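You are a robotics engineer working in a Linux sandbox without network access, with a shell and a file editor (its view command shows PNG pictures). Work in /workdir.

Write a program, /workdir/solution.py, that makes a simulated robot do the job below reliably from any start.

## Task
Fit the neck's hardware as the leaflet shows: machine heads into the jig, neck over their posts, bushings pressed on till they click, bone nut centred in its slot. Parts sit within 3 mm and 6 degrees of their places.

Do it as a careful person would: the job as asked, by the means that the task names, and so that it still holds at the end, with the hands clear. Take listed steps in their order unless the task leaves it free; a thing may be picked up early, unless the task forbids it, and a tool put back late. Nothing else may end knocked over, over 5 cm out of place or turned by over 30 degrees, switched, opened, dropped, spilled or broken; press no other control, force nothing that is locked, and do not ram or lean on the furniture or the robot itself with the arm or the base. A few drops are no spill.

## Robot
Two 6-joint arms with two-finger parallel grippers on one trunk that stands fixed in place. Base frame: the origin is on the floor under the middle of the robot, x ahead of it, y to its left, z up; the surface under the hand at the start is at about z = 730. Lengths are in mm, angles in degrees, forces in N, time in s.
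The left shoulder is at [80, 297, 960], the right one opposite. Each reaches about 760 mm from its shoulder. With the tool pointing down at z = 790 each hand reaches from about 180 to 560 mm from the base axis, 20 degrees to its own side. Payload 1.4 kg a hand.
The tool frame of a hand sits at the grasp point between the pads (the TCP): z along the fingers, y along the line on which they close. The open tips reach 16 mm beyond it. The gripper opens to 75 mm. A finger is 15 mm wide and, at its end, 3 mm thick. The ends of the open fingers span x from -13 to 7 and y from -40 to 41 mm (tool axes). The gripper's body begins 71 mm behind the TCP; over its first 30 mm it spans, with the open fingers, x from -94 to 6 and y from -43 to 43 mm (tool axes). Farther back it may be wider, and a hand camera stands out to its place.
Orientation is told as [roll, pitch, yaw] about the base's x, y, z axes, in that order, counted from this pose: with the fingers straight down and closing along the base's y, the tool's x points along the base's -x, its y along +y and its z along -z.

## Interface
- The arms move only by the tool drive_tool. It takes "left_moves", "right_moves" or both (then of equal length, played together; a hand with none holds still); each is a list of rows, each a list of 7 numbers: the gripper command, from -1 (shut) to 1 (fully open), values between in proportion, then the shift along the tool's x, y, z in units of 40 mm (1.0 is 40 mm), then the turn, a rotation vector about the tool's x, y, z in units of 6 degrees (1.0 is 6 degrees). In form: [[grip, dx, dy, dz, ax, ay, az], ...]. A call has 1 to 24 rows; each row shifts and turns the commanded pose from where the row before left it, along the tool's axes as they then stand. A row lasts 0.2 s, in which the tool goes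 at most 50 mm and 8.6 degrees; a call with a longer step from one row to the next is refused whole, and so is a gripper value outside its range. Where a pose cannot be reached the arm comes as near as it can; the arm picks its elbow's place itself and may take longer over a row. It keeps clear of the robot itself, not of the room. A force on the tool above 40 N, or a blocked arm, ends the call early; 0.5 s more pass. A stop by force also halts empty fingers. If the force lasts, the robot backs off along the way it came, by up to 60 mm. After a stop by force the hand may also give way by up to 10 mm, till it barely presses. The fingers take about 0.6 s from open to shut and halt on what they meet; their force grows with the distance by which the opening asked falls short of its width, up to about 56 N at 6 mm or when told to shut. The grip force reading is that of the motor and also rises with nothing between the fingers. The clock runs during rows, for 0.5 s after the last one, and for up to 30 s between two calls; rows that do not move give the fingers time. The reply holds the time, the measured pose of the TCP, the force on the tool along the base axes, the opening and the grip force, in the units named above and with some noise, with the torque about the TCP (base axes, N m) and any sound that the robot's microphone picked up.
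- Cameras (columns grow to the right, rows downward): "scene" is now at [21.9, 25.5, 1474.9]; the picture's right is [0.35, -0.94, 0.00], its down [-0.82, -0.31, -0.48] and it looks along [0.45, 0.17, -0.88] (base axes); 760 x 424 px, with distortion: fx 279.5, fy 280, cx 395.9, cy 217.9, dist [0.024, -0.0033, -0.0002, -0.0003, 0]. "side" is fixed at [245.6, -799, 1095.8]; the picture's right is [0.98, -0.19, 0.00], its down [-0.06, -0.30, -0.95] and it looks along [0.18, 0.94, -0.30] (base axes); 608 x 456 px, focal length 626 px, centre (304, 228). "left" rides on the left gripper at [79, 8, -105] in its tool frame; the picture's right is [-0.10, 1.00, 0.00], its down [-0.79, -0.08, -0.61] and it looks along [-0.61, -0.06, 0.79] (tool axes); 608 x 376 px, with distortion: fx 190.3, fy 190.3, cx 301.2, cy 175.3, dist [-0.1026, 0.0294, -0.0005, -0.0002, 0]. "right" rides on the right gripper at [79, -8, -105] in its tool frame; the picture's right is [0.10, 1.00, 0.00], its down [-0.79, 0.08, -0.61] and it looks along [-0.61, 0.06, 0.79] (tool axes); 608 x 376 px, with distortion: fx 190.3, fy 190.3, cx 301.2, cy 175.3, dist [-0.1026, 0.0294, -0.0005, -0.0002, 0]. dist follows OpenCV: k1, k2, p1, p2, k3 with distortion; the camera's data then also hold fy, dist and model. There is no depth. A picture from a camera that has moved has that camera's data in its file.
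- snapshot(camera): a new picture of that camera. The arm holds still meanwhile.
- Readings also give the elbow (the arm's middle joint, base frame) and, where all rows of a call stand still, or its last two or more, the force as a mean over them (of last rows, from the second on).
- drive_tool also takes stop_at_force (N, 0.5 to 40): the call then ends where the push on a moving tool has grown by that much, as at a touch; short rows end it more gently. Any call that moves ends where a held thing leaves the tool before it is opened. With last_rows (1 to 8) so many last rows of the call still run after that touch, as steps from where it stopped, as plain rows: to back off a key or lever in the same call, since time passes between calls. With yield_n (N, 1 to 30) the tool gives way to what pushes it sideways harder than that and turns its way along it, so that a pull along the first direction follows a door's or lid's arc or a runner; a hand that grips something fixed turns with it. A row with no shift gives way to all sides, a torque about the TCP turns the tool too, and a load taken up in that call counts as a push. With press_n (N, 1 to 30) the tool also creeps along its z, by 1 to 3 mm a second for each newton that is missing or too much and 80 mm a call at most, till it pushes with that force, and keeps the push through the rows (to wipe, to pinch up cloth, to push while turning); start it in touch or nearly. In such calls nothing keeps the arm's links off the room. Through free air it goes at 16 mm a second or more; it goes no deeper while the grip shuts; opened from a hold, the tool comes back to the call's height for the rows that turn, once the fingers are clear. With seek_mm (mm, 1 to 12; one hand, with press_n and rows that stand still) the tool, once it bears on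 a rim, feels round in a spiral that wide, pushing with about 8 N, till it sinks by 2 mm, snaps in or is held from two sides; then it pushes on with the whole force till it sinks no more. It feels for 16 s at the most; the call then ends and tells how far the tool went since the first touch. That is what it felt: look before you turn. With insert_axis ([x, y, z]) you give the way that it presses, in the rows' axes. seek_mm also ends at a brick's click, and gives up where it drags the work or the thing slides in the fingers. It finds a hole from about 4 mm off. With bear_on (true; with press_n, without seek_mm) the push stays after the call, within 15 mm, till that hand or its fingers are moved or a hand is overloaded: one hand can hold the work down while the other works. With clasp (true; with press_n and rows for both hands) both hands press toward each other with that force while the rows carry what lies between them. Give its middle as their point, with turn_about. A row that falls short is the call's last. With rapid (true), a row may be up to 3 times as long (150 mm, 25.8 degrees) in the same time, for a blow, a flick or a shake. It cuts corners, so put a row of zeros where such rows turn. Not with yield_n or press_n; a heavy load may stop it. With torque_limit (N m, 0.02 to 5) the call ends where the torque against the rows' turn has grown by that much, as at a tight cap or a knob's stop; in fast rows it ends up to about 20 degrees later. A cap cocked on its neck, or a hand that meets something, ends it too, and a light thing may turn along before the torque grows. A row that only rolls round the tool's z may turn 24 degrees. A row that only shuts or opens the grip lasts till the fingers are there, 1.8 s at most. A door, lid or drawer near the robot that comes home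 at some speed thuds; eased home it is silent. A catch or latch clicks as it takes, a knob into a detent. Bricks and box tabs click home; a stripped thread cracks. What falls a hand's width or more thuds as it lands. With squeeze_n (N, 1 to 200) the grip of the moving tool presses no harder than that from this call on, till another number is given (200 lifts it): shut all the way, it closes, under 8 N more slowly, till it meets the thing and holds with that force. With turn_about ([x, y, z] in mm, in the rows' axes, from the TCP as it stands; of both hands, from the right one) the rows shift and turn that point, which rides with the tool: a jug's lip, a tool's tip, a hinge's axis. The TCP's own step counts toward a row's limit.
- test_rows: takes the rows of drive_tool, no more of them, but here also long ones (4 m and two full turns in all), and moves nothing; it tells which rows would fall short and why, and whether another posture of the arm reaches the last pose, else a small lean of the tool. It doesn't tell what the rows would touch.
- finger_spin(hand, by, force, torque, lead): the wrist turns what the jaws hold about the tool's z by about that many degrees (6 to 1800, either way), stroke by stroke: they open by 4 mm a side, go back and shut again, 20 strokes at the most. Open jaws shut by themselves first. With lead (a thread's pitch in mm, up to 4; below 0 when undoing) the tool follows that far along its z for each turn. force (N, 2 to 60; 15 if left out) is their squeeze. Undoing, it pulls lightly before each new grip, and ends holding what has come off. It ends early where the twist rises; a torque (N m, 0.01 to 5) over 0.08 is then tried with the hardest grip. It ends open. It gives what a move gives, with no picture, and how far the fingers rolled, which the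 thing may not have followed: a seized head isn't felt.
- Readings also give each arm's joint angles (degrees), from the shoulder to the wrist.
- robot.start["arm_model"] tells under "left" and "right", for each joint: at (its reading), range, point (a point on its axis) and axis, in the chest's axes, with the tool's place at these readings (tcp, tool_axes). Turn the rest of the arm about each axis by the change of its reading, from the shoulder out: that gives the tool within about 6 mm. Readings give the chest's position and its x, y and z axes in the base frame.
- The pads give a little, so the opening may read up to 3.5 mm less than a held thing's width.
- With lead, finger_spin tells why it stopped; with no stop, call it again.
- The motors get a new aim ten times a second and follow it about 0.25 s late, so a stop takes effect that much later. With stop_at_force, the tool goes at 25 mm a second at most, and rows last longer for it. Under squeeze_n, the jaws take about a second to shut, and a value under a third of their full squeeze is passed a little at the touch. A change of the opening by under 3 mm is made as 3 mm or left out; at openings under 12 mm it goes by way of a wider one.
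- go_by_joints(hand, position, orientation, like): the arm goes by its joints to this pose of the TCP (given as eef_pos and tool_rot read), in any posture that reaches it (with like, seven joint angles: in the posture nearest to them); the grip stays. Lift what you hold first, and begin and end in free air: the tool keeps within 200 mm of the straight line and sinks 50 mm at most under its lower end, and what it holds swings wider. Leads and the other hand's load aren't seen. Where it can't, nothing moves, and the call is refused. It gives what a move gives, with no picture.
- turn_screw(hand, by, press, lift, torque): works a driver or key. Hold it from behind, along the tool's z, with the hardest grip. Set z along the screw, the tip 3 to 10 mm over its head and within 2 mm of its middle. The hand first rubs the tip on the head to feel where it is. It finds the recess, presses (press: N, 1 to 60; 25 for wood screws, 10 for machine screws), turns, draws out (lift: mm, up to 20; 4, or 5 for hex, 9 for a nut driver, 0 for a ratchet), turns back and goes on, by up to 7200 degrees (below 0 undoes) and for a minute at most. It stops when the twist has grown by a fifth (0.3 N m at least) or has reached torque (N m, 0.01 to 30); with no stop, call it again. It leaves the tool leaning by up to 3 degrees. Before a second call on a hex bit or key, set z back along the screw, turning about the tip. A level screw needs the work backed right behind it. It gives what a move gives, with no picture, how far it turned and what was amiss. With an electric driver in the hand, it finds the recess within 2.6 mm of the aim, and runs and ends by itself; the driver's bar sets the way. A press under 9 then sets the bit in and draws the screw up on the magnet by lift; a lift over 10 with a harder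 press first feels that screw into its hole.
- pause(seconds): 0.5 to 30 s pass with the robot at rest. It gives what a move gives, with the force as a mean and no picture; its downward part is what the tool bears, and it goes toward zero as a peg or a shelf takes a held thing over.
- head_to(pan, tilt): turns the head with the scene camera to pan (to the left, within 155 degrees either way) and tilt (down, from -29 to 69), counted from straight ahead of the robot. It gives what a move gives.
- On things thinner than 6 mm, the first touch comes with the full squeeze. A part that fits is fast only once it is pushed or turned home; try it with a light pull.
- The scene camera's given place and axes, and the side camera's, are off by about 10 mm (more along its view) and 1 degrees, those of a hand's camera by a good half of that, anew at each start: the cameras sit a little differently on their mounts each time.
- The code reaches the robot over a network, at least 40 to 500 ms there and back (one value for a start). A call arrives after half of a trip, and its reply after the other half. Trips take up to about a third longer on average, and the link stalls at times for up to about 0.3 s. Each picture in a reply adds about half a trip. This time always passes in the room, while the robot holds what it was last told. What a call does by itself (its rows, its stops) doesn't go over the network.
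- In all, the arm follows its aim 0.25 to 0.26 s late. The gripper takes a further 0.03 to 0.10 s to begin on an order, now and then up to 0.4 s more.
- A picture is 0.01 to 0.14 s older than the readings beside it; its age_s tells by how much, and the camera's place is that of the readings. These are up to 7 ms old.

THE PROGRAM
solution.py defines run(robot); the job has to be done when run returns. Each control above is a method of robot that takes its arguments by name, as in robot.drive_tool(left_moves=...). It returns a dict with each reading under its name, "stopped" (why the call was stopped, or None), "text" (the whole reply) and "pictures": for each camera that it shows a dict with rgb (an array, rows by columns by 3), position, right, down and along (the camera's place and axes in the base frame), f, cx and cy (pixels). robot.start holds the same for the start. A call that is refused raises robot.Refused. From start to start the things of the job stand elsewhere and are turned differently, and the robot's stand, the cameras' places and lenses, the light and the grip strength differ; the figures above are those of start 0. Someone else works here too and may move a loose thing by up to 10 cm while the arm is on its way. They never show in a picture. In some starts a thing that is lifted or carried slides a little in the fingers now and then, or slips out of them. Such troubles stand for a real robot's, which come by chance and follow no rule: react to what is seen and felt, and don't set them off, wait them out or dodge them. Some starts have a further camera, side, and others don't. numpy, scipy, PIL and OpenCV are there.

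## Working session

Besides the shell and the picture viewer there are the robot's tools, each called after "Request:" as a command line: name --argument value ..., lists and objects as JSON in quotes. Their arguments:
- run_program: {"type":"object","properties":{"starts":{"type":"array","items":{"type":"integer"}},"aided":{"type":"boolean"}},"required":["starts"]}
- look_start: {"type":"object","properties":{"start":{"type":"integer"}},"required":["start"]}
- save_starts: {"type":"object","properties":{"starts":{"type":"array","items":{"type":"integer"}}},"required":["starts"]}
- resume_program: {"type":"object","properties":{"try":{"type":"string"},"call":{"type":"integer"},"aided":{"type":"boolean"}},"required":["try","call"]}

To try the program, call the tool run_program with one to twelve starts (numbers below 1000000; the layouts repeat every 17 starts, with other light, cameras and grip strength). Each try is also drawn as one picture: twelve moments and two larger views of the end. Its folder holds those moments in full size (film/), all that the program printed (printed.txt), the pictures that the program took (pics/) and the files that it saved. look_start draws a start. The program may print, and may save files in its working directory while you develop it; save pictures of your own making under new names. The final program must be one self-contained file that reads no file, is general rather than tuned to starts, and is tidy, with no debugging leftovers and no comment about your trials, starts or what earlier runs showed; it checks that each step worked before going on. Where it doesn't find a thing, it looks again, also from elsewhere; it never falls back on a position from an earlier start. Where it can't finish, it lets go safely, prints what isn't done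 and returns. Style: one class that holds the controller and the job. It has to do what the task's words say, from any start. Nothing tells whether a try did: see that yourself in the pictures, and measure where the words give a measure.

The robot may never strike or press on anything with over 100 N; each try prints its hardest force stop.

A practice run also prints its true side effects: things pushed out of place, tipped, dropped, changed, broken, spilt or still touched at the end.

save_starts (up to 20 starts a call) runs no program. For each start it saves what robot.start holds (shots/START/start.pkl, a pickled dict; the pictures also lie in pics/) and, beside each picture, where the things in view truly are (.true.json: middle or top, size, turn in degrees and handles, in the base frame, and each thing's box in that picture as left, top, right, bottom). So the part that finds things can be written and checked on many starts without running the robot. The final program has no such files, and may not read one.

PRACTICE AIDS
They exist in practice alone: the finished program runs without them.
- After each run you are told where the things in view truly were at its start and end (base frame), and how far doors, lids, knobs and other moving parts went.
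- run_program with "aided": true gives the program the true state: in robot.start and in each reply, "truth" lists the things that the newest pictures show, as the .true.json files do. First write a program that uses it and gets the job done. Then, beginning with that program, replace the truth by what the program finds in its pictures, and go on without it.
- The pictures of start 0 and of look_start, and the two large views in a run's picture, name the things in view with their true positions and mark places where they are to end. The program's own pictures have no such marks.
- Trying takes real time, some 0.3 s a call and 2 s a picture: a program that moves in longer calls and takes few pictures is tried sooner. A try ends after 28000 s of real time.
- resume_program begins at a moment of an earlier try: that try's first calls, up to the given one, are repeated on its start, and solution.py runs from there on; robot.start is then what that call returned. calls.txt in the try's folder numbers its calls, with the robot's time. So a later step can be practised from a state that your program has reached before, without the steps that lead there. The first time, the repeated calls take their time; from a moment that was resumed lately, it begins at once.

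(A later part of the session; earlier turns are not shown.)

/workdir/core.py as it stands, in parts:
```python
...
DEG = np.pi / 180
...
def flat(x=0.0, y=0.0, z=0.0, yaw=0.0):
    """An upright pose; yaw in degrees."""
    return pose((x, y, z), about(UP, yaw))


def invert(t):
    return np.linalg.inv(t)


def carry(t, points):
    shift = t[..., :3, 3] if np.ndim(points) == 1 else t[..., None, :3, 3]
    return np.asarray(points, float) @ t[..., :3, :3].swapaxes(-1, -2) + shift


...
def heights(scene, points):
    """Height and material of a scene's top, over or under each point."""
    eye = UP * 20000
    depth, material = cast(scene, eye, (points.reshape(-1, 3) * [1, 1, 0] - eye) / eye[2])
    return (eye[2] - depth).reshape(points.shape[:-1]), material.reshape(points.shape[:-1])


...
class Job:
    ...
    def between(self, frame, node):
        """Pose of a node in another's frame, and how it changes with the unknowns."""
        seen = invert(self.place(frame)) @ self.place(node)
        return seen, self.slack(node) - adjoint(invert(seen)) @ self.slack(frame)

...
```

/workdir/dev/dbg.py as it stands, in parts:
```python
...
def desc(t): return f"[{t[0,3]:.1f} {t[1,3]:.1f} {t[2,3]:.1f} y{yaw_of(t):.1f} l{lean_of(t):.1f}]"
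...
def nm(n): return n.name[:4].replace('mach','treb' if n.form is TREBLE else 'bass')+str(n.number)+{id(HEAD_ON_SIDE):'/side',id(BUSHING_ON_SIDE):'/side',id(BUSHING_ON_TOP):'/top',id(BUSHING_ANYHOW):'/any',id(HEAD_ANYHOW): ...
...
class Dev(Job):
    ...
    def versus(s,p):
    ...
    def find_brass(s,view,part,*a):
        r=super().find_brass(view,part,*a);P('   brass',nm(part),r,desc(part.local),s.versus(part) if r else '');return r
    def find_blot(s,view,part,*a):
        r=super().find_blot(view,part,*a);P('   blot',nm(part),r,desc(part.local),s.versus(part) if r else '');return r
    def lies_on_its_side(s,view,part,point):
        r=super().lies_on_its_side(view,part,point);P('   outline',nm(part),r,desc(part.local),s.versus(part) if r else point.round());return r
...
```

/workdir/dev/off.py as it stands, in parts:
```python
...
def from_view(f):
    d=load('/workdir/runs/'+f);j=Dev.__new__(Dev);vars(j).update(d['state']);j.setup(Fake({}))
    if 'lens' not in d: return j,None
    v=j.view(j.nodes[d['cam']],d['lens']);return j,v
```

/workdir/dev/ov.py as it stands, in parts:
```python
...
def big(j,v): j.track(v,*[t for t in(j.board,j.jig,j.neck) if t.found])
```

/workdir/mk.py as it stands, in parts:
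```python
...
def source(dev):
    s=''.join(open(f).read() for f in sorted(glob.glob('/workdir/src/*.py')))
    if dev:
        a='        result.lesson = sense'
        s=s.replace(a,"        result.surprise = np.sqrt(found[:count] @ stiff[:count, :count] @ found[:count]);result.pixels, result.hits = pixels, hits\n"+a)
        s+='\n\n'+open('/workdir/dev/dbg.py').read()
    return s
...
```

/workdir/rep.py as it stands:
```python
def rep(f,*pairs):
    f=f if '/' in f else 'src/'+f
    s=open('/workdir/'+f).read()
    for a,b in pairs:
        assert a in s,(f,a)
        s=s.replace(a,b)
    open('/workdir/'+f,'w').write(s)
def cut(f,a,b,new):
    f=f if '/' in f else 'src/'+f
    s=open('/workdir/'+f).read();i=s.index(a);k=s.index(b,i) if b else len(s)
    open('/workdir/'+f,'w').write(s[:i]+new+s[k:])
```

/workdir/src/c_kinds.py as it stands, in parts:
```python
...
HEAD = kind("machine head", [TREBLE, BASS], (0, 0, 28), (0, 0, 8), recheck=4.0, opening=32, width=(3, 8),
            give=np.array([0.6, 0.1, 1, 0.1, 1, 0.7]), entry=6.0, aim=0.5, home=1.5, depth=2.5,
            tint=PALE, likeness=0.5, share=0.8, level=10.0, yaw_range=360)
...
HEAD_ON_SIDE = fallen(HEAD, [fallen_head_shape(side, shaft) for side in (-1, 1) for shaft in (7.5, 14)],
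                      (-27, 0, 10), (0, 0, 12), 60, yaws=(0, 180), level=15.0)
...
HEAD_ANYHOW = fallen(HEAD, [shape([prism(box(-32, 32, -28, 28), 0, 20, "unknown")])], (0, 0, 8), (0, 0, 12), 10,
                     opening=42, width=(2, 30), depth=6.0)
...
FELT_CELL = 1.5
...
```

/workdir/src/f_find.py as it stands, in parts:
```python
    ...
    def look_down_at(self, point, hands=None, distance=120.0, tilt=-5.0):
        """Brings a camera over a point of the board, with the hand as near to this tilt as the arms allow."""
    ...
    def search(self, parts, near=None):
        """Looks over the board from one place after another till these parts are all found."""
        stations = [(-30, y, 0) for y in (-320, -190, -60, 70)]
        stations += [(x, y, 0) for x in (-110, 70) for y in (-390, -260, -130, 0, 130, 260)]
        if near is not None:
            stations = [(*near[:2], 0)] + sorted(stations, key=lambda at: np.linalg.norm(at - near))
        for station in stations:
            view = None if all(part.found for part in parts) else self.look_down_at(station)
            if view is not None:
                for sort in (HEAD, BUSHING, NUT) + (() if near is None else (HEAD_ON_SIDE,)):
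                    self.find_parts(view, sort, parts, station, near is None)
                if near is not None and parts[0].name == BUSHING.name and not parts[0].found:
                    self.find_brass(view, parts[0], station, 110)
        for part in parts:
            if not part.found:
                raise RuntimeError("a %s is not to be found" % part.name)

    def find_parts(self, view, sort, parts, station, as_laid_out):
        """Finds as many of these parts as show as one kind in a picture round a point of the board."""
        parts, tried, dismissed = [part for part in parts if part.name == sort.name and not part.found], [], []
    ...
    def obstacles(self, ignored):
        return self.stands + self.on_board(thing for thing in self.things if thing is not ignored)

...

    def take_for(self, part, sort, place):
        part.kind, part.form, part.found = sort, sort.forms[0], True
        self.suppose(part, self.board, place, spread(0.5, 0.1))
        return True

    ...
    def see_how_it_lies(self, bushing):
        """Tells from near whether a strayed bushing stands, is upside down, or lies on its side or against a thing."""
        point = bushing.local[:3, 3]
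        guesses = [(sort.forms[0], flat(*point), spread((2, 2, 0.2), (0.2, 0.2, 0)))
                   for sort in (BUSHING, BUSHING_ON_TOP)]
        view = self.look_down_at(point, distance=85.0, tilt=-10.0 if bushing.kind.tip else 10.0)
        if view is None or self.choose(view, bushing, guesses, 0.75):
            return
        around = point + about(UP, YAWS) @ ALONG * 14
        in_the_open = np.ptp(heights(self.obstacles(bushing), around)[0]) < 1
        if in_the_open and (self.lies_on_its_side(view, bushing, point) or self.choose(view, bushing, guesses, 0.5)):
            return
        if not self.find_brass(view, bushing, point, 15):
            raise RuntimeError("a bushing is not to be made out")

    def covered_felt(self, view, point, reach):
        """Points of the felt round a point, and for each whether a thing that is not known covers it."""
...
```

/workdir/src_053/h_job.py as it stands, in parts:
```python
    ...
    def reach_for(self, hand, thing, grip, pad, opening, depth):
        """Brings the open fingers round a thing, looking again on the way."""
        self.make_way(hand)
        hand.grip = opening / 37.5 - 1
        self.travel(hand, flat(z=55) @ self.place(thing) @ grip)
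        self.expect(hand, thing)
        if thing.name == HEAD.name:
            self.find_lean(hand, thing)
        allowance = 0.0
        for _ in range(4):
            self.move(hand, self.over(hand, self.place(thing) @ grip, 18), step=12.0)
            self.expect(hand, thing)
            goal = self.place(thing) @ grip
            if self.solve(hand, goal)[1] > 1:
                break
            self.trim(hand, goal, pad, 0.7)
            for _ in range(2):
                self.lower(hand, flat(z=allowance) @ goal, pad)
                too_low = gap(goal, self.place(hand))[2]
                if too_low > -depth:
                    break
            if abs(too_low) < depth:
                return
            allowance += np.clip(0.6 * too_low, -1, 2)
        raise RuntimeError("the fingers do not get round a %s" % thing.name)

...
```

```bash
cd /workdir && cat src/d_state.py src/c_image.py
```

```text
# ------------------------------------------------------------------ the controller and the job

JOINTS = [0, 1, 3, 4, 5, 6]
STIFFNESS = np.array([80, 80, 80, 10, 10, 10]) * 1000.0   # N mm per radian
FRICTION = np.array([0.42, 0.45, 0.9, 0.9, 0.8, 0.75]) * DEG   # by how much each joint trails
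FRICTION_BY_REACH = np.array([0, 0.0023, 0, 0, 0, 0]) * DEG
LEAD_GUESS = np.r_[np.zeros(9), 0.9, np.ones(6)]
LEAD_DOUBT = np.r_[np.full(6, 0.12 * DEG), np.ones(3), 0.8, np.full(6, 0.25)]
LEAD_DRIFT = np.r_[np.full(6, 0.05 * DEG), np.ones(3), 0.1, np.full(6, 0.04)]
LOAD = 9   # the place of the load among the unknowns of the lead
KICK_YIELD = 0.4   # the share of a one-row kick beyond its friction that a wrist joint follows
STRAIGHTEST_ELBOW, WORKING_ELBOW = 25 * DEG, 34 * DEG
TRAVEL_HEIGHT = 100.0
EASY_POSTURE = np.array([0, 35, 95, 45, 90, 0]) * DEG
WANDER = spread(1.2, 0.25)   # what the model of an arm's errors leaves unexplained
LYING = spread((1, 1, 0), (0, 0, 1))   # the ways in which a thing slides on a level top


class Job:
    """The robot, what is known of it and of the things, and the steps of the job."""

    def __init__(self, robot):
        self.robot = robot
        self.reply = robot.start
        self.nodes, self.click_heard = [], False
        self.cover = np.zeros((0, 0))
        self.hands = [self.new_hand(name) for name in ("left", "right")]
        self.head_camera = self.new_node("scene", None, flat(), np.zeros(6))
        self.board = self.new_node("board", None, flat(), np.zeros(6), board_shape())
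        self.jig = self.new_node("jig", self.board, flat(), np.zeros(6), jig_shape())
        self.neck, self.nut = self.new_part(NECK), self.new_part(NUT)
        self.heads, self.bushings = ([self.new_part(sort) for _ in range(6)] for sort in (HEAD, BUSHING))
        self.parts = self.heads + [self.neck] + self.bushings + [self.nut]
        self.stands, self.taken_spots = [], []
        self.watcher, self.neck_rest, self.jig_rest = None, None, None

    # ---- what is known: a tree of frames with a joint covariance

    def new_node(self, name, parent, local, sigma, form=None):
        size = len(self.cover)
        node = SimpleNamespace(name=name, parent=parent, local=local, form=form, errors=None, found=False,
                               faint=False, slot=slice(size, size + len(sigma)))
        self.cover = np.pad(self.cover, (0, len(sigma)))
        self.cover[node.slot, node.slot] = np.diag(sigma ** 2)
        self.nodes.append(node)
        return node

    def new_part(self, sort):
        part = self.new_node(sort.name, self.board, flat(), np.zeros(6), sort.forms[0])
        part.kind, part.opening, part.seat, part.presses, part.clicked = sort, sort.opening, None, 0, False
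        return part

    @property
    def things(self):
        """The things whose places are known."""
        return [node for node in self.nodes if node.found]

    def new_hand(self, name):
        """An arm's unknowns: local error, base error, and each joint's offset, scale and flex."""
        start = self.robot.start
        model, chest = start["arm_model"][name], np.array(start["chest position"])
        sigma = np.r_[WANDER, spread(9, 0.5), np.repeat([2.2, 0.8, 1.0], 6) * DEG]
        hand = self.new_node(name, None, None, sigma)
        hand.errors = np.zeros(len(sigma))
        hand.zero, hand.limits = (np.array(model[key])[JOINTS] * DEG for key in ("at", "range"))
        hand.pivots, hand.axes = np.array(model["point"])[JOINTS] + chest, np.array(model["axis"])[JOINTS]
        hand.axes /= np.linalg.norm(hand.axes, axis=1, keepdims=True)
        hand.home = pose(model["tcp"] + chest, Rotation.from_matrix(np.array(model["tool_axes"]).T).as_matrix())
        hand.q, hand.aim = self.joints_read(hand), self.pose_read(hand)
        hand.lead, hand.lead_cover = LEAD_GUESS.copy(), np.diag(LEAD_DOUBT ** 2)
        hand.kick, hand.grip = np.full((2, 6), 1.2 * DEG), 1.0
        mount = invert(hand.aim) @ camera_pose(start["pictures"][name])
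        hand.eye, hand.camera = mount[:3, 3], self.new_node(name, hand, mount, spread((4, 4, 8), 0.5))
        return hand

    def place(self, node):
        if node is None:
            return np.eye(4)
        if node.errors is not None:
            return self.true_tool(node, node.q)[0]
        return self.place(node.parent) @ node.local

    def slack(self, node):
        """How a frame moves, along its own axes, with each of the unknowns."""
        out = np.zeros((6, len(self.cover)))
        if node is None:
            return out
        if node.errors is not None:
            place, jacobian, terms = self.true_tool(node, node.q)
            world = np.hstack([np.eye(6), adjoint(pose(-place[:3, 3])), *(jacobian * terms[:, None])])
            out[:, node.slot] = np.kron(np.eye(2), place[:3, :3].T) @ world
            return out
        out[:, node.slot] = np.eye(6)
        return out + adjoint(invert(node.local)) @ self.slack(node.parent)

    def between(self, frame, node):
        """Pose of a node in another's frame, and how it changes with the unknowns."""
        seen = invert(self.place(frame)) @ self.place(node)
        return seen, self.slack(node) - adjoint(invert(seen)) @ self.slack(frame)

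    def learn(self, sense, prior, change, weight):
        """Takes in a change that was found, with this weight, in what `sense` makes of the unknowns."""
        link = self.cover @ sense.T
        step = link @ np.linalg.solve(prior, change)
        self.cover -= link @ np.linalg.solve(np.eye(len(prior)) + weight @ prior, weight) @ link.T
        self.cover = (self.cover + self.cover.T) / 2
        for node in self.nodes:
            if node.errors is not None:
                node.errors = node.errors + step[node.slot]
            else:
                node.local = node.local @ twist(step[node.slot])

    def attach(self, node, parent):
        """From now on a thing moves with another."""
        node.local, sense = self.between(parent, node)
        node.parent = parent
        change = np.eye(len(self.cover))
        change[node.slot] = sense
        self.cover = change @ self.cover @ change.T

    def doubt(self, node, sigma, frame=np.eye(4)):
        """Allows that a thing has moved by about this much, told in a frame on it."""
        self.cover[node.slot, node.slot] += adjoint(frame) * sigma ** 2 @ adjoint(frame).T

    @staticmethod
    def pinch(part):
        """The frame on a held part that lies between the pads, with y along the line on which they close."""
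        tool = invert(part.local)
        return flat(*carry(tool, part.kind.pad), np.arctan2(-tool[0, 1], tool[1, 1]) / DEG)

    def square_up(self, part):
        """The closing pads bring a light part into the middle between them and in line with them."""
        frame = flat(*part.kind.hold, yaw_of(self.pinch(part)))
        if part is self.nut:
            frame = flat(*part.kind.hold)
        seen = part.local @ frame
        across = ALONG * np.sign(seen[1, 1])
        part.local = pose(seen[:3, 3] * [1, 0, 1], turn(np.cross(seen[:3, 1], across)) @ seen[:3, :3]) @ invert(frame)
        change = np.eye(len(self.cover))
        change[part.slot, part.slot] = adjoint(frame) * (part.kind.give > 0.2) @ adjoint(invert(frame))
        self.cover = change @ self.cover @ change.T

    def loosen(self, thing, shift):
        """Allows that a thing has moved by about this many mm, in the ways that are open to it."""
        size = np.ptp(thing.form.points, axis=0).max()
        angle = shift * min(2.5, 160 / size)
        if thing.parent.errors is not None:
            self.doubt(thing, spread(shift, angle) * thing.kind.give, self.pinch(thing))
            if thing is self.neck:
                self.doubt(thing, spread(0, (0, 2 * shift, 0)), flat(z=13))
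        else:
            lying = thing.parent is self.board and lean_of(thing.local) < 1
            self.doubt(thing, spread(shift, angle) * (LYING > 0 if lying else 1), pose(thing.form.points.mean(0)))

    def suppose(self, node, parent, local, sigma):
        """Forgets where a thing was, and takes it to be about here."""
        node.parent, node.local = parent, local
        self.cover[node.slot] = self.cover[:, node.slot] = 0
        self.doubt(node, sigma)

    # ---- seeing

    def view(self, camera, lens=None):
        """A picture, good for as long as the camera stays where it is."""
        lens = lens or self.robot.snapshot(camera=camera.name)["pictures"][camera.name]
        hand = camera.parent
        if hand is not None:
            if np.linalg.norm(carry(self.pose_read(hand), hand.eye) - lens["position"]) > 0.55:
                self.take(self.robot.pause(seconds=0.5))   # the arm has crept on since it was read
            hand.eye = carry(invert(self.pose_read(hand)), lens["position"])
        image = cv2.GaussianBlur(lens["rgb"].astype("f4"), (0, 0), 0.6)
        return SimpleNamespace(camera=camera, lens=lens, image=image)

    def scene(self, camera):
        solid = [(thing.form, thing) for thing in self.things]
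        solid += [(gripper_shape(self.opening(hand), 1.0), hand) for hand in self.hands]
        back = invert(self.place(camera))
        return [(form, back @ self.place(node)) for form, node in solid]

    def match(self, view, nodes, edges=None):
        """Lays the edges of some things on a picture. Tells for each the share of edges found."""
        start, senses = zip(*(self.between(view.camera, node) for node in nodes))
        sense, count = np.vstack(senses), 6 * len(nodes)
        sizes = [min(np.abs(node.form.corners).max(), 300) if node.form else 40 for node in nodes]
        floor = np.concatenate([spread(0.1, 0.1 / size / DEG) for size in sizes])
        prior = sense @ self.cover @ sense.T + np.diag(floor ** 2)
        # Each thing has one more unknown: how far its bright faces bleed into dark ones.
        stiff = np.eye(count + len(nodes)) / 0.2 ** 2
        stiff[:count, :count] = np.linalg.inv(prior)
        found = np.zeros(len(stiff))
        others = [] if edges else [item for item, thing in zip(self.scene(view.camera), self.things + self.hands)
                                   if all(thing is not node for node in nodes)]

        def gather(shown=None):
            places = [place @ twist(found[6 * i:6 * i + 6]) for i, place in enumerate(start)]
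            if shown is None:
                scene = others + [(node.form, place) for node, place in zip(nodes, places)]
                shown = [edges(place) if edges else showing_edges(view.lens, node.form, place, scene)
                         for node, place in zip(nodes, places)]
            parts = [edge_motion(view.lens, place, *part[:2]) for place, part in zip(places, shown)]
            owner = np.repeat(np.arange(len(nodes)), [len(part[0]) for part in parts])
            pixels, normals, lengths, own = (np.concatenate(column) for column in zip(*parts))
            motion = (own[:, :, None] * np.eye(len(nodes))[owner][:, None, :, None]).reshape(len(own), 2, count)
            return shown, owner, pixels, normals, lengths, motion, np.vstack([part[2] for part in shown])

        shown, owner, pixels, normals, lengths, motion, steps = gather()
        result = SimpleNamespace(share=np.zeros(len(nodes)), length=np.zeros(len(nodes)), lesson=None)
        if len(owner) < 8:
            return result
        values, vectors = np.linalg.eigh(prior)
        root = vectors * np.sqrt(np.maximum(values, 0))
        if np.percentile(np.linalg.norm(motion @ root, axis=(1, 2)), 80) > 2.0:
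            found[:count] = root @ best_shift(view.image, pixels, normals, steps, motion @ root)
            shown = None
        for reach, afresh in ((4, False), (3, False), (2.5, True), (2, False), (2, False)):
            shown, owner, pixels, normals, lengths, motion, steps = gather(None if afresh else shown)
            if len(owner) < 8:
                return result
            offsets, clear = edge_offsets(view.image, pixels, normals, steps, reach)
            bleed = -np.clip(steps.mean(1) / 120, -1, 1)[:, None] * np.eye(len(nodes))[owner]
            rows = np.c_[np.einsum("ni,nik->nk", normals, motion), bleed]
            offsets += rows[:, :count] @ found[:count]
            pixels_per_mm = np.sqrt((motion[:, :, 0::6] ** 2 + motion[:, :, 1::6] ** 2).sum((1, 2)))
            trust = np.minimum(lengths, 5) / 5 / (0.5 ** 2 + (0.3 * pixels_per_mm) ** 2)
            for _ in range(3):
                weights = trust * clear / (1 + ((offsets - rows @ found) / (0.28 * reach)) ** 2)
                weight = rows.T @ (rows * weights[:, None])
                found = np.linalg.solve(stiff + weight, rows.T @ (weights * offsets))
        hits = clear * (np.abs(offsets - rows @ found) < 1.0)
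        lengths = lengths * np.minimum(np.linalg.norm(steps, axis=1) / 150, 1)
        result.length = np.bincount(owner, lengths, len(nodes))
        result.share = np.bincount(owner, hits * lengths, len(nodes)) / (result.length + 1e-6)
        weight = weight[:count, :count] - weight[:count, count:] @ np.linalg.solve(
            (weight + stiff)[count:, count:], weight[count:, :count])
        result.lesson = sense, prior, found[:count], weight
        return result

    def track(self, view, *things, play=4.0):
        """Finds things where they are expected, else within some play. Tells whether they are there or hidden."""
        result = self.match(view, things)
        weak = [thing for thing, share, length in zip(things, result.share, result.length)
                if share < 0.6 and length > 20 and thing is not self.board]
        if weak:
            cover = self.cover.copy()
            for thing in weak:
                self.loosen(thing, play)
            second = self.match(view, things)
            gain = second.share * second.length / np.maximum(second.length, result.length + 1e-6) - result.share
            if gain.sum() > 0.25:
                result = second
            else:
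                self.cover = cover
        view.missed = [thing for thing, share, length in zip(things, result.share, result.length)
                       if share < 0.25 and length > 250]
        shown = result.share @ result.length > max(0.4 * result.length.sum(), 12)
        if shown:
            self.learn(*result.lesson)
        return shown or result.length.sum() < 20

    def look(self, hand):
        """Takes a picture with a hand's camera, and finds the big things in it."""
        view = self.view(hand.camera)
        self.track(view, *[thing for thing in (self.board, self.jig, self.neck) if thing.found])
        for thing in view.missed:
            if thing is not self.board and self.neck.seat is None:
                thing.found = False
                raise RuntimeError("the %s is not where it was" % thing.name)
        return view

    def calibrate_camera(self, hand, view):
        """Finds how a camera sits on its hand from the outline of the fingers."""
        opening = self.opening(hand)
        result = self.match(view, [hand], lambda place: finger_edges(view.lens, place, opening))
        if result.share[0] > 0.5:
            self.learn(*result.lesson)


# ------------------------------------------------------------------ pictures

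RED, PALE, YELLOW, BRASS = np.array([(1, -0.3, 0), (0, 0, 1), (1, 0, -1), (0, 1, -1)], "f4")


def greenness(image):
    red, green, blue = np.moveaxis(image, -1, 0)
    return np.minimum(1.5 * green - red - 0.5 * blue, 2 * (green - red))


def project(lens, points):
    """Pixels of points given in the camera's frame."""
    x, y = (points[..., i] / np.maximum(points[..., 2], 1e-3) for i in (0, 1))
    k1, k2, p1, p2, k3 = lens.get("dist", np.zeros(5))
    r = np.minimum(x * x + y * y, 12)
    bend = 1 + r * (k1 + r * (k2 + r * k3))
    u = x * bend + 2 * p1 * x * y + p2 * (r + 2 * x * x)
    v = y * bend + p1 * (r + 2 * y * y) + 2 * p2 * x * y
    return np.stack([lens["f"] * u + lens["cx"], lens.get("fy", lens["f"]) * v + lens["cy"]], -1)


def in_picture(lens, points, margin=3):
    pixels = project(lens, points)
    size = np.array(lens["rgb"].shape[1::-1])
    return ((points[..., 2] > 15) & (np.hypot(points[..., 0], points[..., 1]) < 2.2 * points[..., 2])
            & (pixels > margin).all(-1) & (pixels < size - 1 - margin).all(-1))


def camera_pose(lens):
    axes = np.array([lens["right"], lens["down"], lens["along"]], float).T
    return pose(lens["position"], Rotation.from_matrix(axes).as_matrix())


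def showing_edges(lens, form, place, scene):
    """The edge points of a shape that show in a picture, and the step in colour across each.

    The shape's place and those in the scene are given in the camera's frame."""
    points = carry(place, form.points)
    across = np.cross(points, form.pieces @ place[:3, :3].T)[:, :2]
    size = np.linalg.norm(across, axis=1)
    facing = size > 0.2 * np.linalg.norm(points, axis=1) * np.linalg.norm(form.pieces, axis=1)
    i = np.flatnonzero(in_picture(lens, points) & facing)
    rays = points[i] / points[i, 2:]
    pixel = np.c_[across[i] / size[i, None], np.zeros(len(i))] / lens["f"]
    depth, material = cast(scene, np.zeros(3), np.vstack([rays + pixel * k for k in (1.2, -1.2, 0.15, -0.15)]))
    material = material.reshape(4, -1)
    colour = PALETTE[material]
    wide, close = np.nan_to_num(colour[0] - colour[1]), np.nan_to_num(colour[2] - colour[3])
    strength = np.linalg.norm(close, axis=1)
    good = ((depth.reshape(4, -1)[2:].min(0) > points[i, 2] * 0.996 - 0.4) & (strength > 35)
            & (np.linalg.norm(close - wide, axis=1) < 0.5 * strength)
            & ((material != MATERIALS.index("mirror")).all(0) | (material == MATERIALS.index("chrome")).any(0)))
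    gleam, wide = GLEAM[material[:2, good]], wide[good]
    steady = np.linalg.solve(np.eye(3) + np.einsum("snki,snkj->nij", gleam, gleam), wide[..., None])[..., 0]
    steady *= ((steady * wide).sum(1) / ((steady ** 2).sum(1) + 1e-9))[:, None]
    return form.points[i[good]], form.pieces[i[good]], steady


def finger_edges(lens, place, opening):
    """Like showing_edges, for the outline of the two fingers."""
    z = np.linspace(14.5, -43, 48)
    outer, back, inner = (np.interp(-z, -FINGER[:, 0], FINGER[:, i]) for i in (1, 2, 3))
    front = np.full(len(z), FINGER_FRONT)
    points, pieces = [], []
    for side in (-1, 1):
        curves = [np.c_[x, side * (opening / 2 + y), z]
                  for x, y in ((front, outer), (back, inner), (front, inner))]
        out, rear, fore = (project(lens, carry(place, curve)) for curve in curves)
        shown = [z < np.inf] + [(side * (a[:, 0] - np.interp(a[:, 1], b[:, 1], b[:, 0])) < -0.3)
                                & (a[:, 1] < out[-1, 1] - 8) for a, b in ((rear, fore), (fore, rear))]
        for curve, keep, way in zip(curves, shown, (side, -side, -side)):
            points.append(curve[keep])
            pieces.append(np.gradient(curve, axis=0)[keep] * way)
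    points = np.vstack(points)
    return points, np.vstack(pieces), np.tile([-90.0, -110.0, -90.0], (len(points), 1))


def edge_motion(lens, place, points, pieces):
    """Pixels of edge points, their normals, lengths, and how they move with a twist of the shape."""
    seen = carry(place, points)
    pixels = project(lens, seen)
    slope = np.stack([project(lens, seen + axis * 0.02) - pixels for axis in place[:3, :3].T], 2) / 0.02
    along = np.einsum("nij,nj->ni", slope, pieces)
    length = np.linalg.norm(along, axis=1) + 1e-9
    normals = np.c_[-along[:, 1], along[:, 0]] / length[:, None]
    return pixels, normals, length, np.concatenate([slope, np.cross(points[:, None], slope)], 2)


def edge_offsets(image, pixels, normals, steps, reach):
    """How far along its normal each expected colour step is found, and how clearly (0 to 1)."""
    offsets = np.arange(-reach - 1, reach + 1.01, 0.5)
    line = pixels[:, None] + normals[:, None] * offsets[None, :, None]
    sideways = normals[:, None, ::-1] * [1, -1]
    colours = sum(cv2.remap(image, (line + sideways * k).astype("f4"), None, cv2.INTER_LINEAR,
                            borderMode=cv2.BORDER_REPLICATE) for k in (-0.8, 0, 0.8)) / 3
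    level = np.einsum("nkc,nc->nk", colours, steps / (steps ** 2).sum(1, keepdims=True))
    rise = (level[:, 4:] - level[:, :-4] + level[:, 3:-1] - level[:, 1:-3]) / 2
    offsets, before, here, after = offsets[3:-3], rise[:, :-2], rise[:, 1:-1], rise[:, 2:]
    peaks = np.where((here >= before) & (here > after), here, 0)
    best = (np.arange(len(pixels)),
            (np.minimum(peaks, 0.6) * np.exp(-0.5 * (offsets / reach) ** 2)).argmax(1))
    a, b, c = before[best], here[best], after[best]
    fine = 0.25 * np.clip((a - c) / np.minimum(a - 2 * b + c, -1e-6), -1, 1)
    return offsets[best[1]] + fine, np.clip((peaks[best] - 0.07) / 0.18, 0, 1)


def best_shift(image, pixels, normals, steps, motion):
    """Searches normally distributed unknowns for the values that lay edge points on their edges.

    motion tells how each point moves in the picture for one standard deviation of each unknown."""
    random = np.random.RandomState(0)
    keep = random.permutation(len(pixels))[:220]
    pixels, motion = pixels[keep], motion[keep]
    wanted = (normals[:, :, None] * (steps / (steps ** 2).sum(1, keepdims=True))[:, None])[keep]
    wanted = wanted.reshape(-1, 6).astype("f4")
    mean, cover = np.zeros(motion.shape[2]), np.eye(motion.shape[2]) * 1.7
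    for _ in range(12):
        scatter = np.sqrt(np.einsum("nik,kl,nil->", motion, cover, motion) / len(keep))
        blur = np.clip(scatter / 4, 0.8, 3.5)
        soft = cv2.GaussianBlur(image, (0, 0), blur)
        slopes = np.concatenate([cv2.Sobel(soft, -1, *way, ksize=1) for way in ((1, 0), (0, 1))], 2)
        slopes[[0, -1]] = slopes[:, [0, -1]] = 0
        tries = random.multivariate_normal(mean, cover, 1500)
        u, v = (np.clip(pixels[:, i] + tries @ motion[:, i].T + 0.5, 0, image.shape[1 - i] - 1).astype(int)
                for i in (0, 1))
        rise = np.einsum("snk,nk->sn", slopes[v, u], wanted) * np.hypot(blur, 1) * 1.25
        score = np.clip(rise, -0.1, 0.5).mean(1) - 0.002 * (tries ** 2).sum(1)
        best = tries[np.argsort(-score)[:80]]
        mean, cover = best.mean(0), np.cov(best.T) * 1.2
        if scatter < 1.2:
            break
    return mean


def stamp(form, cell, margin):
    """A shape as seen from above on the felt, and the place of that picture's corner."""
    corners = np.clip(form.corners, form.points.min(0), form.points.max(0))
    x, y = (np.arange(corners[:, i].min() - margin, corners[:, i].max() + margin, cell / 2) for i in (0, 1))
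    colours = PALETTE[heights([(form, flat())], grid_of(x, y))[1]]
    colours = np.where(np.isnan(colours), COLOURS["felt"], colours).astype("f4")
    return cv2.GaussianBlur(colours, (0, 0), 1.5)[::2, ::2], (x[0], y[0])


def top_view(lens, image, frame, half, cell):
    """A picture laid out on the plane z = 0 of a frame that is given in the camera's frame."""
    x, y = (np.arange(-size, size, cell) for size in half)
    points = carry(frame, grid_of(x, y))
    top = cv2.remap(image.astype("f4"), project(lens, points).astype("f4"), None, cv2.INTER_LINEAR)
    top[~in_picture(lens, points)] = np.median(image[::8, ::8])
    return top


def felt_in(view, frame):
    """The pose of the board's green top in the plane z = 0 of a frame, or None."""
    cell, half = 5.0, np.array([700, 900])
    green = top_view(view.lens, greenness(view.image), frame, half, cell)
    mask = cv2.medianBlur((green > max(12, 0.5 * np.percentile(green, 99))).astype("u1"), 3)
    mask = cv2.morphologyEx(mask, cv2.MORPH_CLOSE, np.ones((23, 23)))
    for outline in cv2.findContours(mask, cv2.RETR_EXTERNAL, cv2.CHAIN_APPROX_SIMPLE)[0]:
        middle, size, angle = cv2.minAreaRect(outline)
        if np.abs(np.sort(size) * cell / 2 - BOARD_HALF).max() < 25:
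            angle += 90 * (size[0] > size[1])
            return flat(*(np.array(middle) * cell - half), yaw=(angle + 90) % 180 - 90)
    return None


def brass_spots(view, frame, reach):
    """Points in the plane z = 0 of a frame at which brass spots of a bushing's size show, the nearest first."""
    top = top_view(view.lens, view.image @ BRASS / (view.image.sum(2) + 20), frame, (reach + 25,) * 2, 1.0)
    spots, ground = (cv2.morphologyEx(top, cv2.MORPH_OPEN, cv2.getStructuringElement(cv2.MORPH_ELLIPSE, (size, size)))
                     for size in (7, 23))
    stats, middles = cv2.connectedComponentsWithStats((spots - ground > 0.06).astype("u1"))[2:]
    middles = middles[(stats[:, 4] > 50) & (stats[:, 2:4].max(1) < 28)] - reach - 25
    return sorted((np.r_[middle, 0] for middle in middles if np.hypot(*middle) < reach), key=np.linalg.norm)


def outline_fits(view, frame, shapes):
    """Lays (shape, pose) pairs on a brass spot on the felt round a frame's origin: each one's misfit and shift."""
    cell, play, fits = 0.4, 6.0, []
    brass = view.image @ YELLOW / (view.image.sum(2) + 20)
    top = top_view(view.lens, brass, frame, (14 + play,) * 2, cell)
    top = np.clip((top - np.median(top)) / 0.2, 0, 1)
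    rays = carry(frame, grid_of(*[np.arange(-14, 14, cell)] * 2))
    for form, place in shapes:
        depth = cast([(form, frame @ place)], np.zeros(3), rays.reshape(-1, 3))[0].reshape(rays.shape[:2])
        outline = np.minimum(cv2.GaussianBlur(np.isfinite(depth).astype("f4"), (0, 0), 1.1 / cell) * 1.6, 1)
        misfit, _, at, _ = cv2.minMaxLoc(cv2.matchTemplate(top, outline, cv2.TM_SQDIFF) / outline.sum())
        fits.append((misfit, flat(*(np.array(at) * cell - play))))
    return zip(*fits)


def sightings(view, frame, half, cell, yaws, tint, stamps):
    """Where stamps match the top view of a picture, compared in one tint: (score, stamp, pose), best first."""
    image, found = view.image @ tint, []
    for yaw in yaws:
        top = top_view(view.lens, image, frame @ flat(yaw=yaw), half, cell)
        for number, (colours, corner) in enumerate(stamps):
            template = (colours @ tint).astype("f4")
            contrast = cv2.matchTemplate(top, template, cv2.TM_CCOEFF) / template.var() / template.size
            score = cv2.matchTemplate(top, template, cv2.TM_CCOEFF_NORMED) * np.clip(contrast / 0.4, 0, 1)
            for peak in np.argwhere((score > 0.35) & (score == cv2.dilate(score, np.ones((9, 9))))):
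                place = flat(yaw=yaw) @ flat(*(peak[::-1] * cell - half - corner))
                found.append((score[tuple(peak)], number, place))
    return sorted(found, key=lambda item: -item[0])
```

```bash
cd /workdir && cat > /tmp/e.py <<'EOF'
import sys;sys.path.insert(0,'/workdir')
from rep import *
f='src/f_find.py'
rep(f,
("""        for station in stations:
            view = None""","""        blots = []
        for station in np.array(stations):
            view = None"""),
("""                    self.find_brass(view, parts[0], station, 110)
""","""                    self.find_brass(view, parts[0], station, 110)
                if near is not None and parts[0].name == HEAD.name:
                    blots += self.blots(view, station, 110)
        for blot in blots:
            if not parts[0].found:
                self.see_what_lies_at(blot[:3, 3], parts[0])
"""),
("""        in_the_open = np.ptp(heights(self.obstacles(bushing), around)[0]) < 1
""","""        in_the_open = np.ptp(heights(self.obstacles(bushing), around)[0]) < 1 and point[2] < 1
"""))
cut(f,"    def find_blot(","    def take_for(",'''    def blots(self, view, point, reach):
        """Poses of the unknown things of a head's size that show on the felt round a point."""
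        points, covered = self.covered_felt(view, point, reach)
        covered = cv2.morphologyEx(covered.astype("u1"), cv2.MORPH_CLOSE, np.ones((5, 5)))
        count, labels = cv2.connectedComponents(covered)
        eye, found = self.between(self.board, view.camera)[0][:3, 3], []
        for blot in (points[labels == label] for label in range(1, count)):
            if 280 < len(blot) * FELT_CELL ** 2 < 1500:
                middle, way = blot.mean(0), np.linalg.eigh(np.cov(blot.T))[1][:, -1]
                found.append(flat(*(middle + (eye - middle) * 10 / eye[2])[:2], yaw=np.arctan2(way[1], way[0]) / DEG))
        return found

    def see_what_lies_at(self, point, head):
        """Looks straight at a blot. If it is no standing or fallen head, it is taken for one that lies anyhow."""
        view = self.look_down_at(point)
        if view is not None:
            for sort in (HEAD, HEAD_ON_SIDE):
                self.find_parts(view, sort, [head], point, False)
            for blot in [] if head.found else self.blots(view, point, 45):
                self.take_for(head, HEAD_ANYHOW, blot)

''')
rep('src/h_job.py',("        if thing.name == HEAD.name:\n            self.find_lean","        if thing.name == HEAD.name and thing.kind is not HEAD_ANYHOW:\n            self.find_lean"))
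rep('dev/dbg.py',("""    def find_blot(s,view,part,*a):
        r=super().find_blot(view,part,*a);P('   blot',nm(part),r,desc(part.local),s.versus(part) if r else '');return r
""","""    def blots(s,*a):
        r=super().blots(*a)
        if r: P('   blots',*map(desc,r))
        return r
"""))
EOF
python /tmp/e.py; cat rep.py; grep -n "^    def take_for" -B3 src/f_find.py | head
cat > /tmp/t4.py <<'EOF'
exec(open('/workdir/dev/ov.py').read())
P=lambda *a:None
ims=[]
for s,ns,c in ((145,range(17,24),(426,-50,747)),(150,range(26,33),(488,-118,746)),(143,range(10,16),(516,259,757)),(142,range(10,12),(432,-32,752))):
  for n in ns:
    try: j,v=from_view('054_start%d/im/%03d.pkl'%(s,n))
    except Exception as e: print(s,n,'none');continue
    if v.camera.parent is None: continue
    h=j.between(j.board,v.camera.parent)[0];big(j,v);st=carry(h,(0,0,120))*[1,1,0]
    print(s,n,st.round(),'true',carry(invert(flat(*j.bc,739)),np.array(c,float)).round(),*map(desc,j.blots(v,st,110)))
for s,ns,c in ((146,range(98,104),(558,-40,785)),(148,range(100,105),(516,-17,785)),(149,range(65,70),(556,-71,784))):
  for n in ns:
    try: j,v=from_view('054_start%d/im/%03d.pkl'%(s,n))
    except Exception as e: print(s,n,'none');continue
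    if v.camera.parent is None: continue
    h=j.between(j.board,v.camera.parent)[0];big(j,v);st=carry(h,(0,0,120))*[1,1,0]
    b=[p for p in j.bushings if not p.found]
    if not b: print(s,n,'all found');continue
    r=j.find_brass(v,b[0],st,110)
    print(s,n,st.round(),'true',carry(invert(flat(*j.bc,739)),np.array(c,float)).round(),r,desc(b[0].local))
EOF
python /tmp/t4.py
```

```text
def rep(f,*pairs):
    f=f if '/' in f else 'src/'+f
    s=open('/workdir/'+f).read()
    for a,b in pairs:
        assert a in s,(f,a)
        s=s.replace(a,b)
    open('/workdir/'+f,'w').write(s)
def cut(f,a,b,new):
    f=f if '/' in f else 'src/'+f
    s=open('/workdir/'+f).read();i=s.index(a);k=s.index(b,i) if b else len(s)
    open('/workdir/'+f,'w').write(s[:i]+new+s[k:])
241-            for blot in [] if head.found else self.blots(view, point, 45):
242-                self.take_for(head, HEAD_ANYHOW, blot)
243-
244:    def take_for(self, part, sort, place):
145 17 [  72. -237.    0.] true [  32. -150.    8.] [30.5 -156.7 0.0 y-172.8 l0.0]
145 18 [  70. -259.    0.] true [  32. -150.    8.] [27.8 -161.0 0.0 y-178.6 l0.0]
145 19 [  75. -128.    0.] true [  32. -150.    8.] [30.3 -157.2 0.0 y-170.1 l0.0]
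145 20 [ -28. -190.    0.] true [  32. -150.    8.] [29.4 -156.8 0.0 y-169.7 l0.0]
145 21 [ -31. -321.   -0.] true [  32. -150.    8.]
145 22 [  71. -393.   -0.] true [  32. -150.    8.]
145 23 [-111. -261.    0.] true [  32. -150.    8.]
150 26 [  57. -278.    0.] true [  -6. -218.    7.] [1.7 -212.0 0.0 y118.0 l0.0]
150 27 [  71. -260.    0.] true [  -6. -218.    7.] [1.3 -212.9 0.0 y120.7 l0.0]
150 28 [ -31. -319.   -0.] true [  -6. -218.    7.]
150 29 [  68. -392.   -0.] true [  -6. -218.    7.]
150 30 [ -30. -191.    0.] true [  -6. -218.    7.] [2.5 -215.5 0.0 y140.8 l0.0]
150 31 [  72. -129.    0.] true [  -6. -218.    7.] [6.5 -215.7 0.0 y124.1 l0.0]
150 32 [-110. -260.   -0.] true [  -6. -218.    7.]
143 10 [-37. 161.   0.] true [-28.  59.  18.] [-24.9 73.1 0.0 y107.5 l0.0]
143 11 [-114.  131.   -0.] true [-28.  59.  18.] [-34.7 42.2 0.0 y166.1 l0.0]
143 12 [-28.  67.   0.] true [-28.  59.  18.] [-27.8 59.7 0.0 y69.4 l0.0]
143 13 [ 70. 131.  -0.] true [-28.  59.  18.] [-27.0 61.5 0.0 y75.0 l0.0]
143 14 [-110.  260.    0.] true [-28.  59.  18.]
143 15 [ 70. 262.   0.] true [-28.  59.  18.]
142 10 [  35. -196.    0.] true [ -12. -132.   13.] [4.0 -139.3 0.0 y69.9 l0.0]
142 11 [ -31. -187.    0.] true [ -12. -132.   13.] [2.0 -141.4 0.0 y62.5 l0.0]
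146 98 [ 120. -207.    0.] true [ 114. -190.   46.] True [112.3 -192.5 40.1 y0.0 l0.0]
146 99 [  70. -261.   -0.] true [ 114. -190.   46.] False [117.9 -207.7 79.7 y-14.0 l0.2]
146 100 [  71. -130.   -0.] true [ 114. -190.   46.] False [117.9 -207.7 79.7 y-14.0 l0.2]
146 101 [ -31. -190.   -0.] true [ 114. -190.   46.] False [117.9 -207.6 79.7 y-14.0 l0.2]
146 102 [ -31. -321.   -0.] true [ 114. -190.   46.] False [117.9 -207.6 79.7 y-14.0 l0.2]
146 103 [  72. -391.    0.] true [ 114. -190.   46.] False [117.9 -207.6 79.7 y-14.0 l0.2]
148 100 [ 119. -279.    0.] true [ 122. -267.   46.] True [119.3 -267.5 40.2 y0.0 l0.0]
148 101 [  68. -260.   -0.] true [ 122. -267.   46.] True [120.1 -267.4 40.2 y0.0 l0.0]
148 102 [  69. -394.   -0.] true [ 122. -267.   46.] False [117.6 -279.8 76.6 y-44.4 l0.4]
148 103 [ -29. -319.    0.] true [ 122. -267.   46.] False [117.5 -279.8 76.6 y-44.4 l0.4]
148 104 [  69. -130.    0.] true [ 122. -267.   46.] False [117.5 -279.8 76.6 y-44.4 l0.4]
149 65 [  96. -202.    0.] true [  62. -171.   45.] True [59.0 -173.5 40.1 y0.0 l0.0]
149 66 [  71. -260.    0.] true [  62. -171.   45.] False [93.2 -203.4 82.5 y-31.9 l0.8]
149 67 [  73. -126.    0.] true [  62. -171.   45.] True [58.6 -173.0 40.1 y0.0 l0.0]
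149 68 [ -31. -189.   -0.] true [  62. -171.   45.] False [-3.6 -29.7 8.0 y0.0 l0.0]
149 69 [ -33. -322.    0.] true [  62. -171.   45.] False [-3.6 -29.7 8.0 y0.0 l0.0]
```

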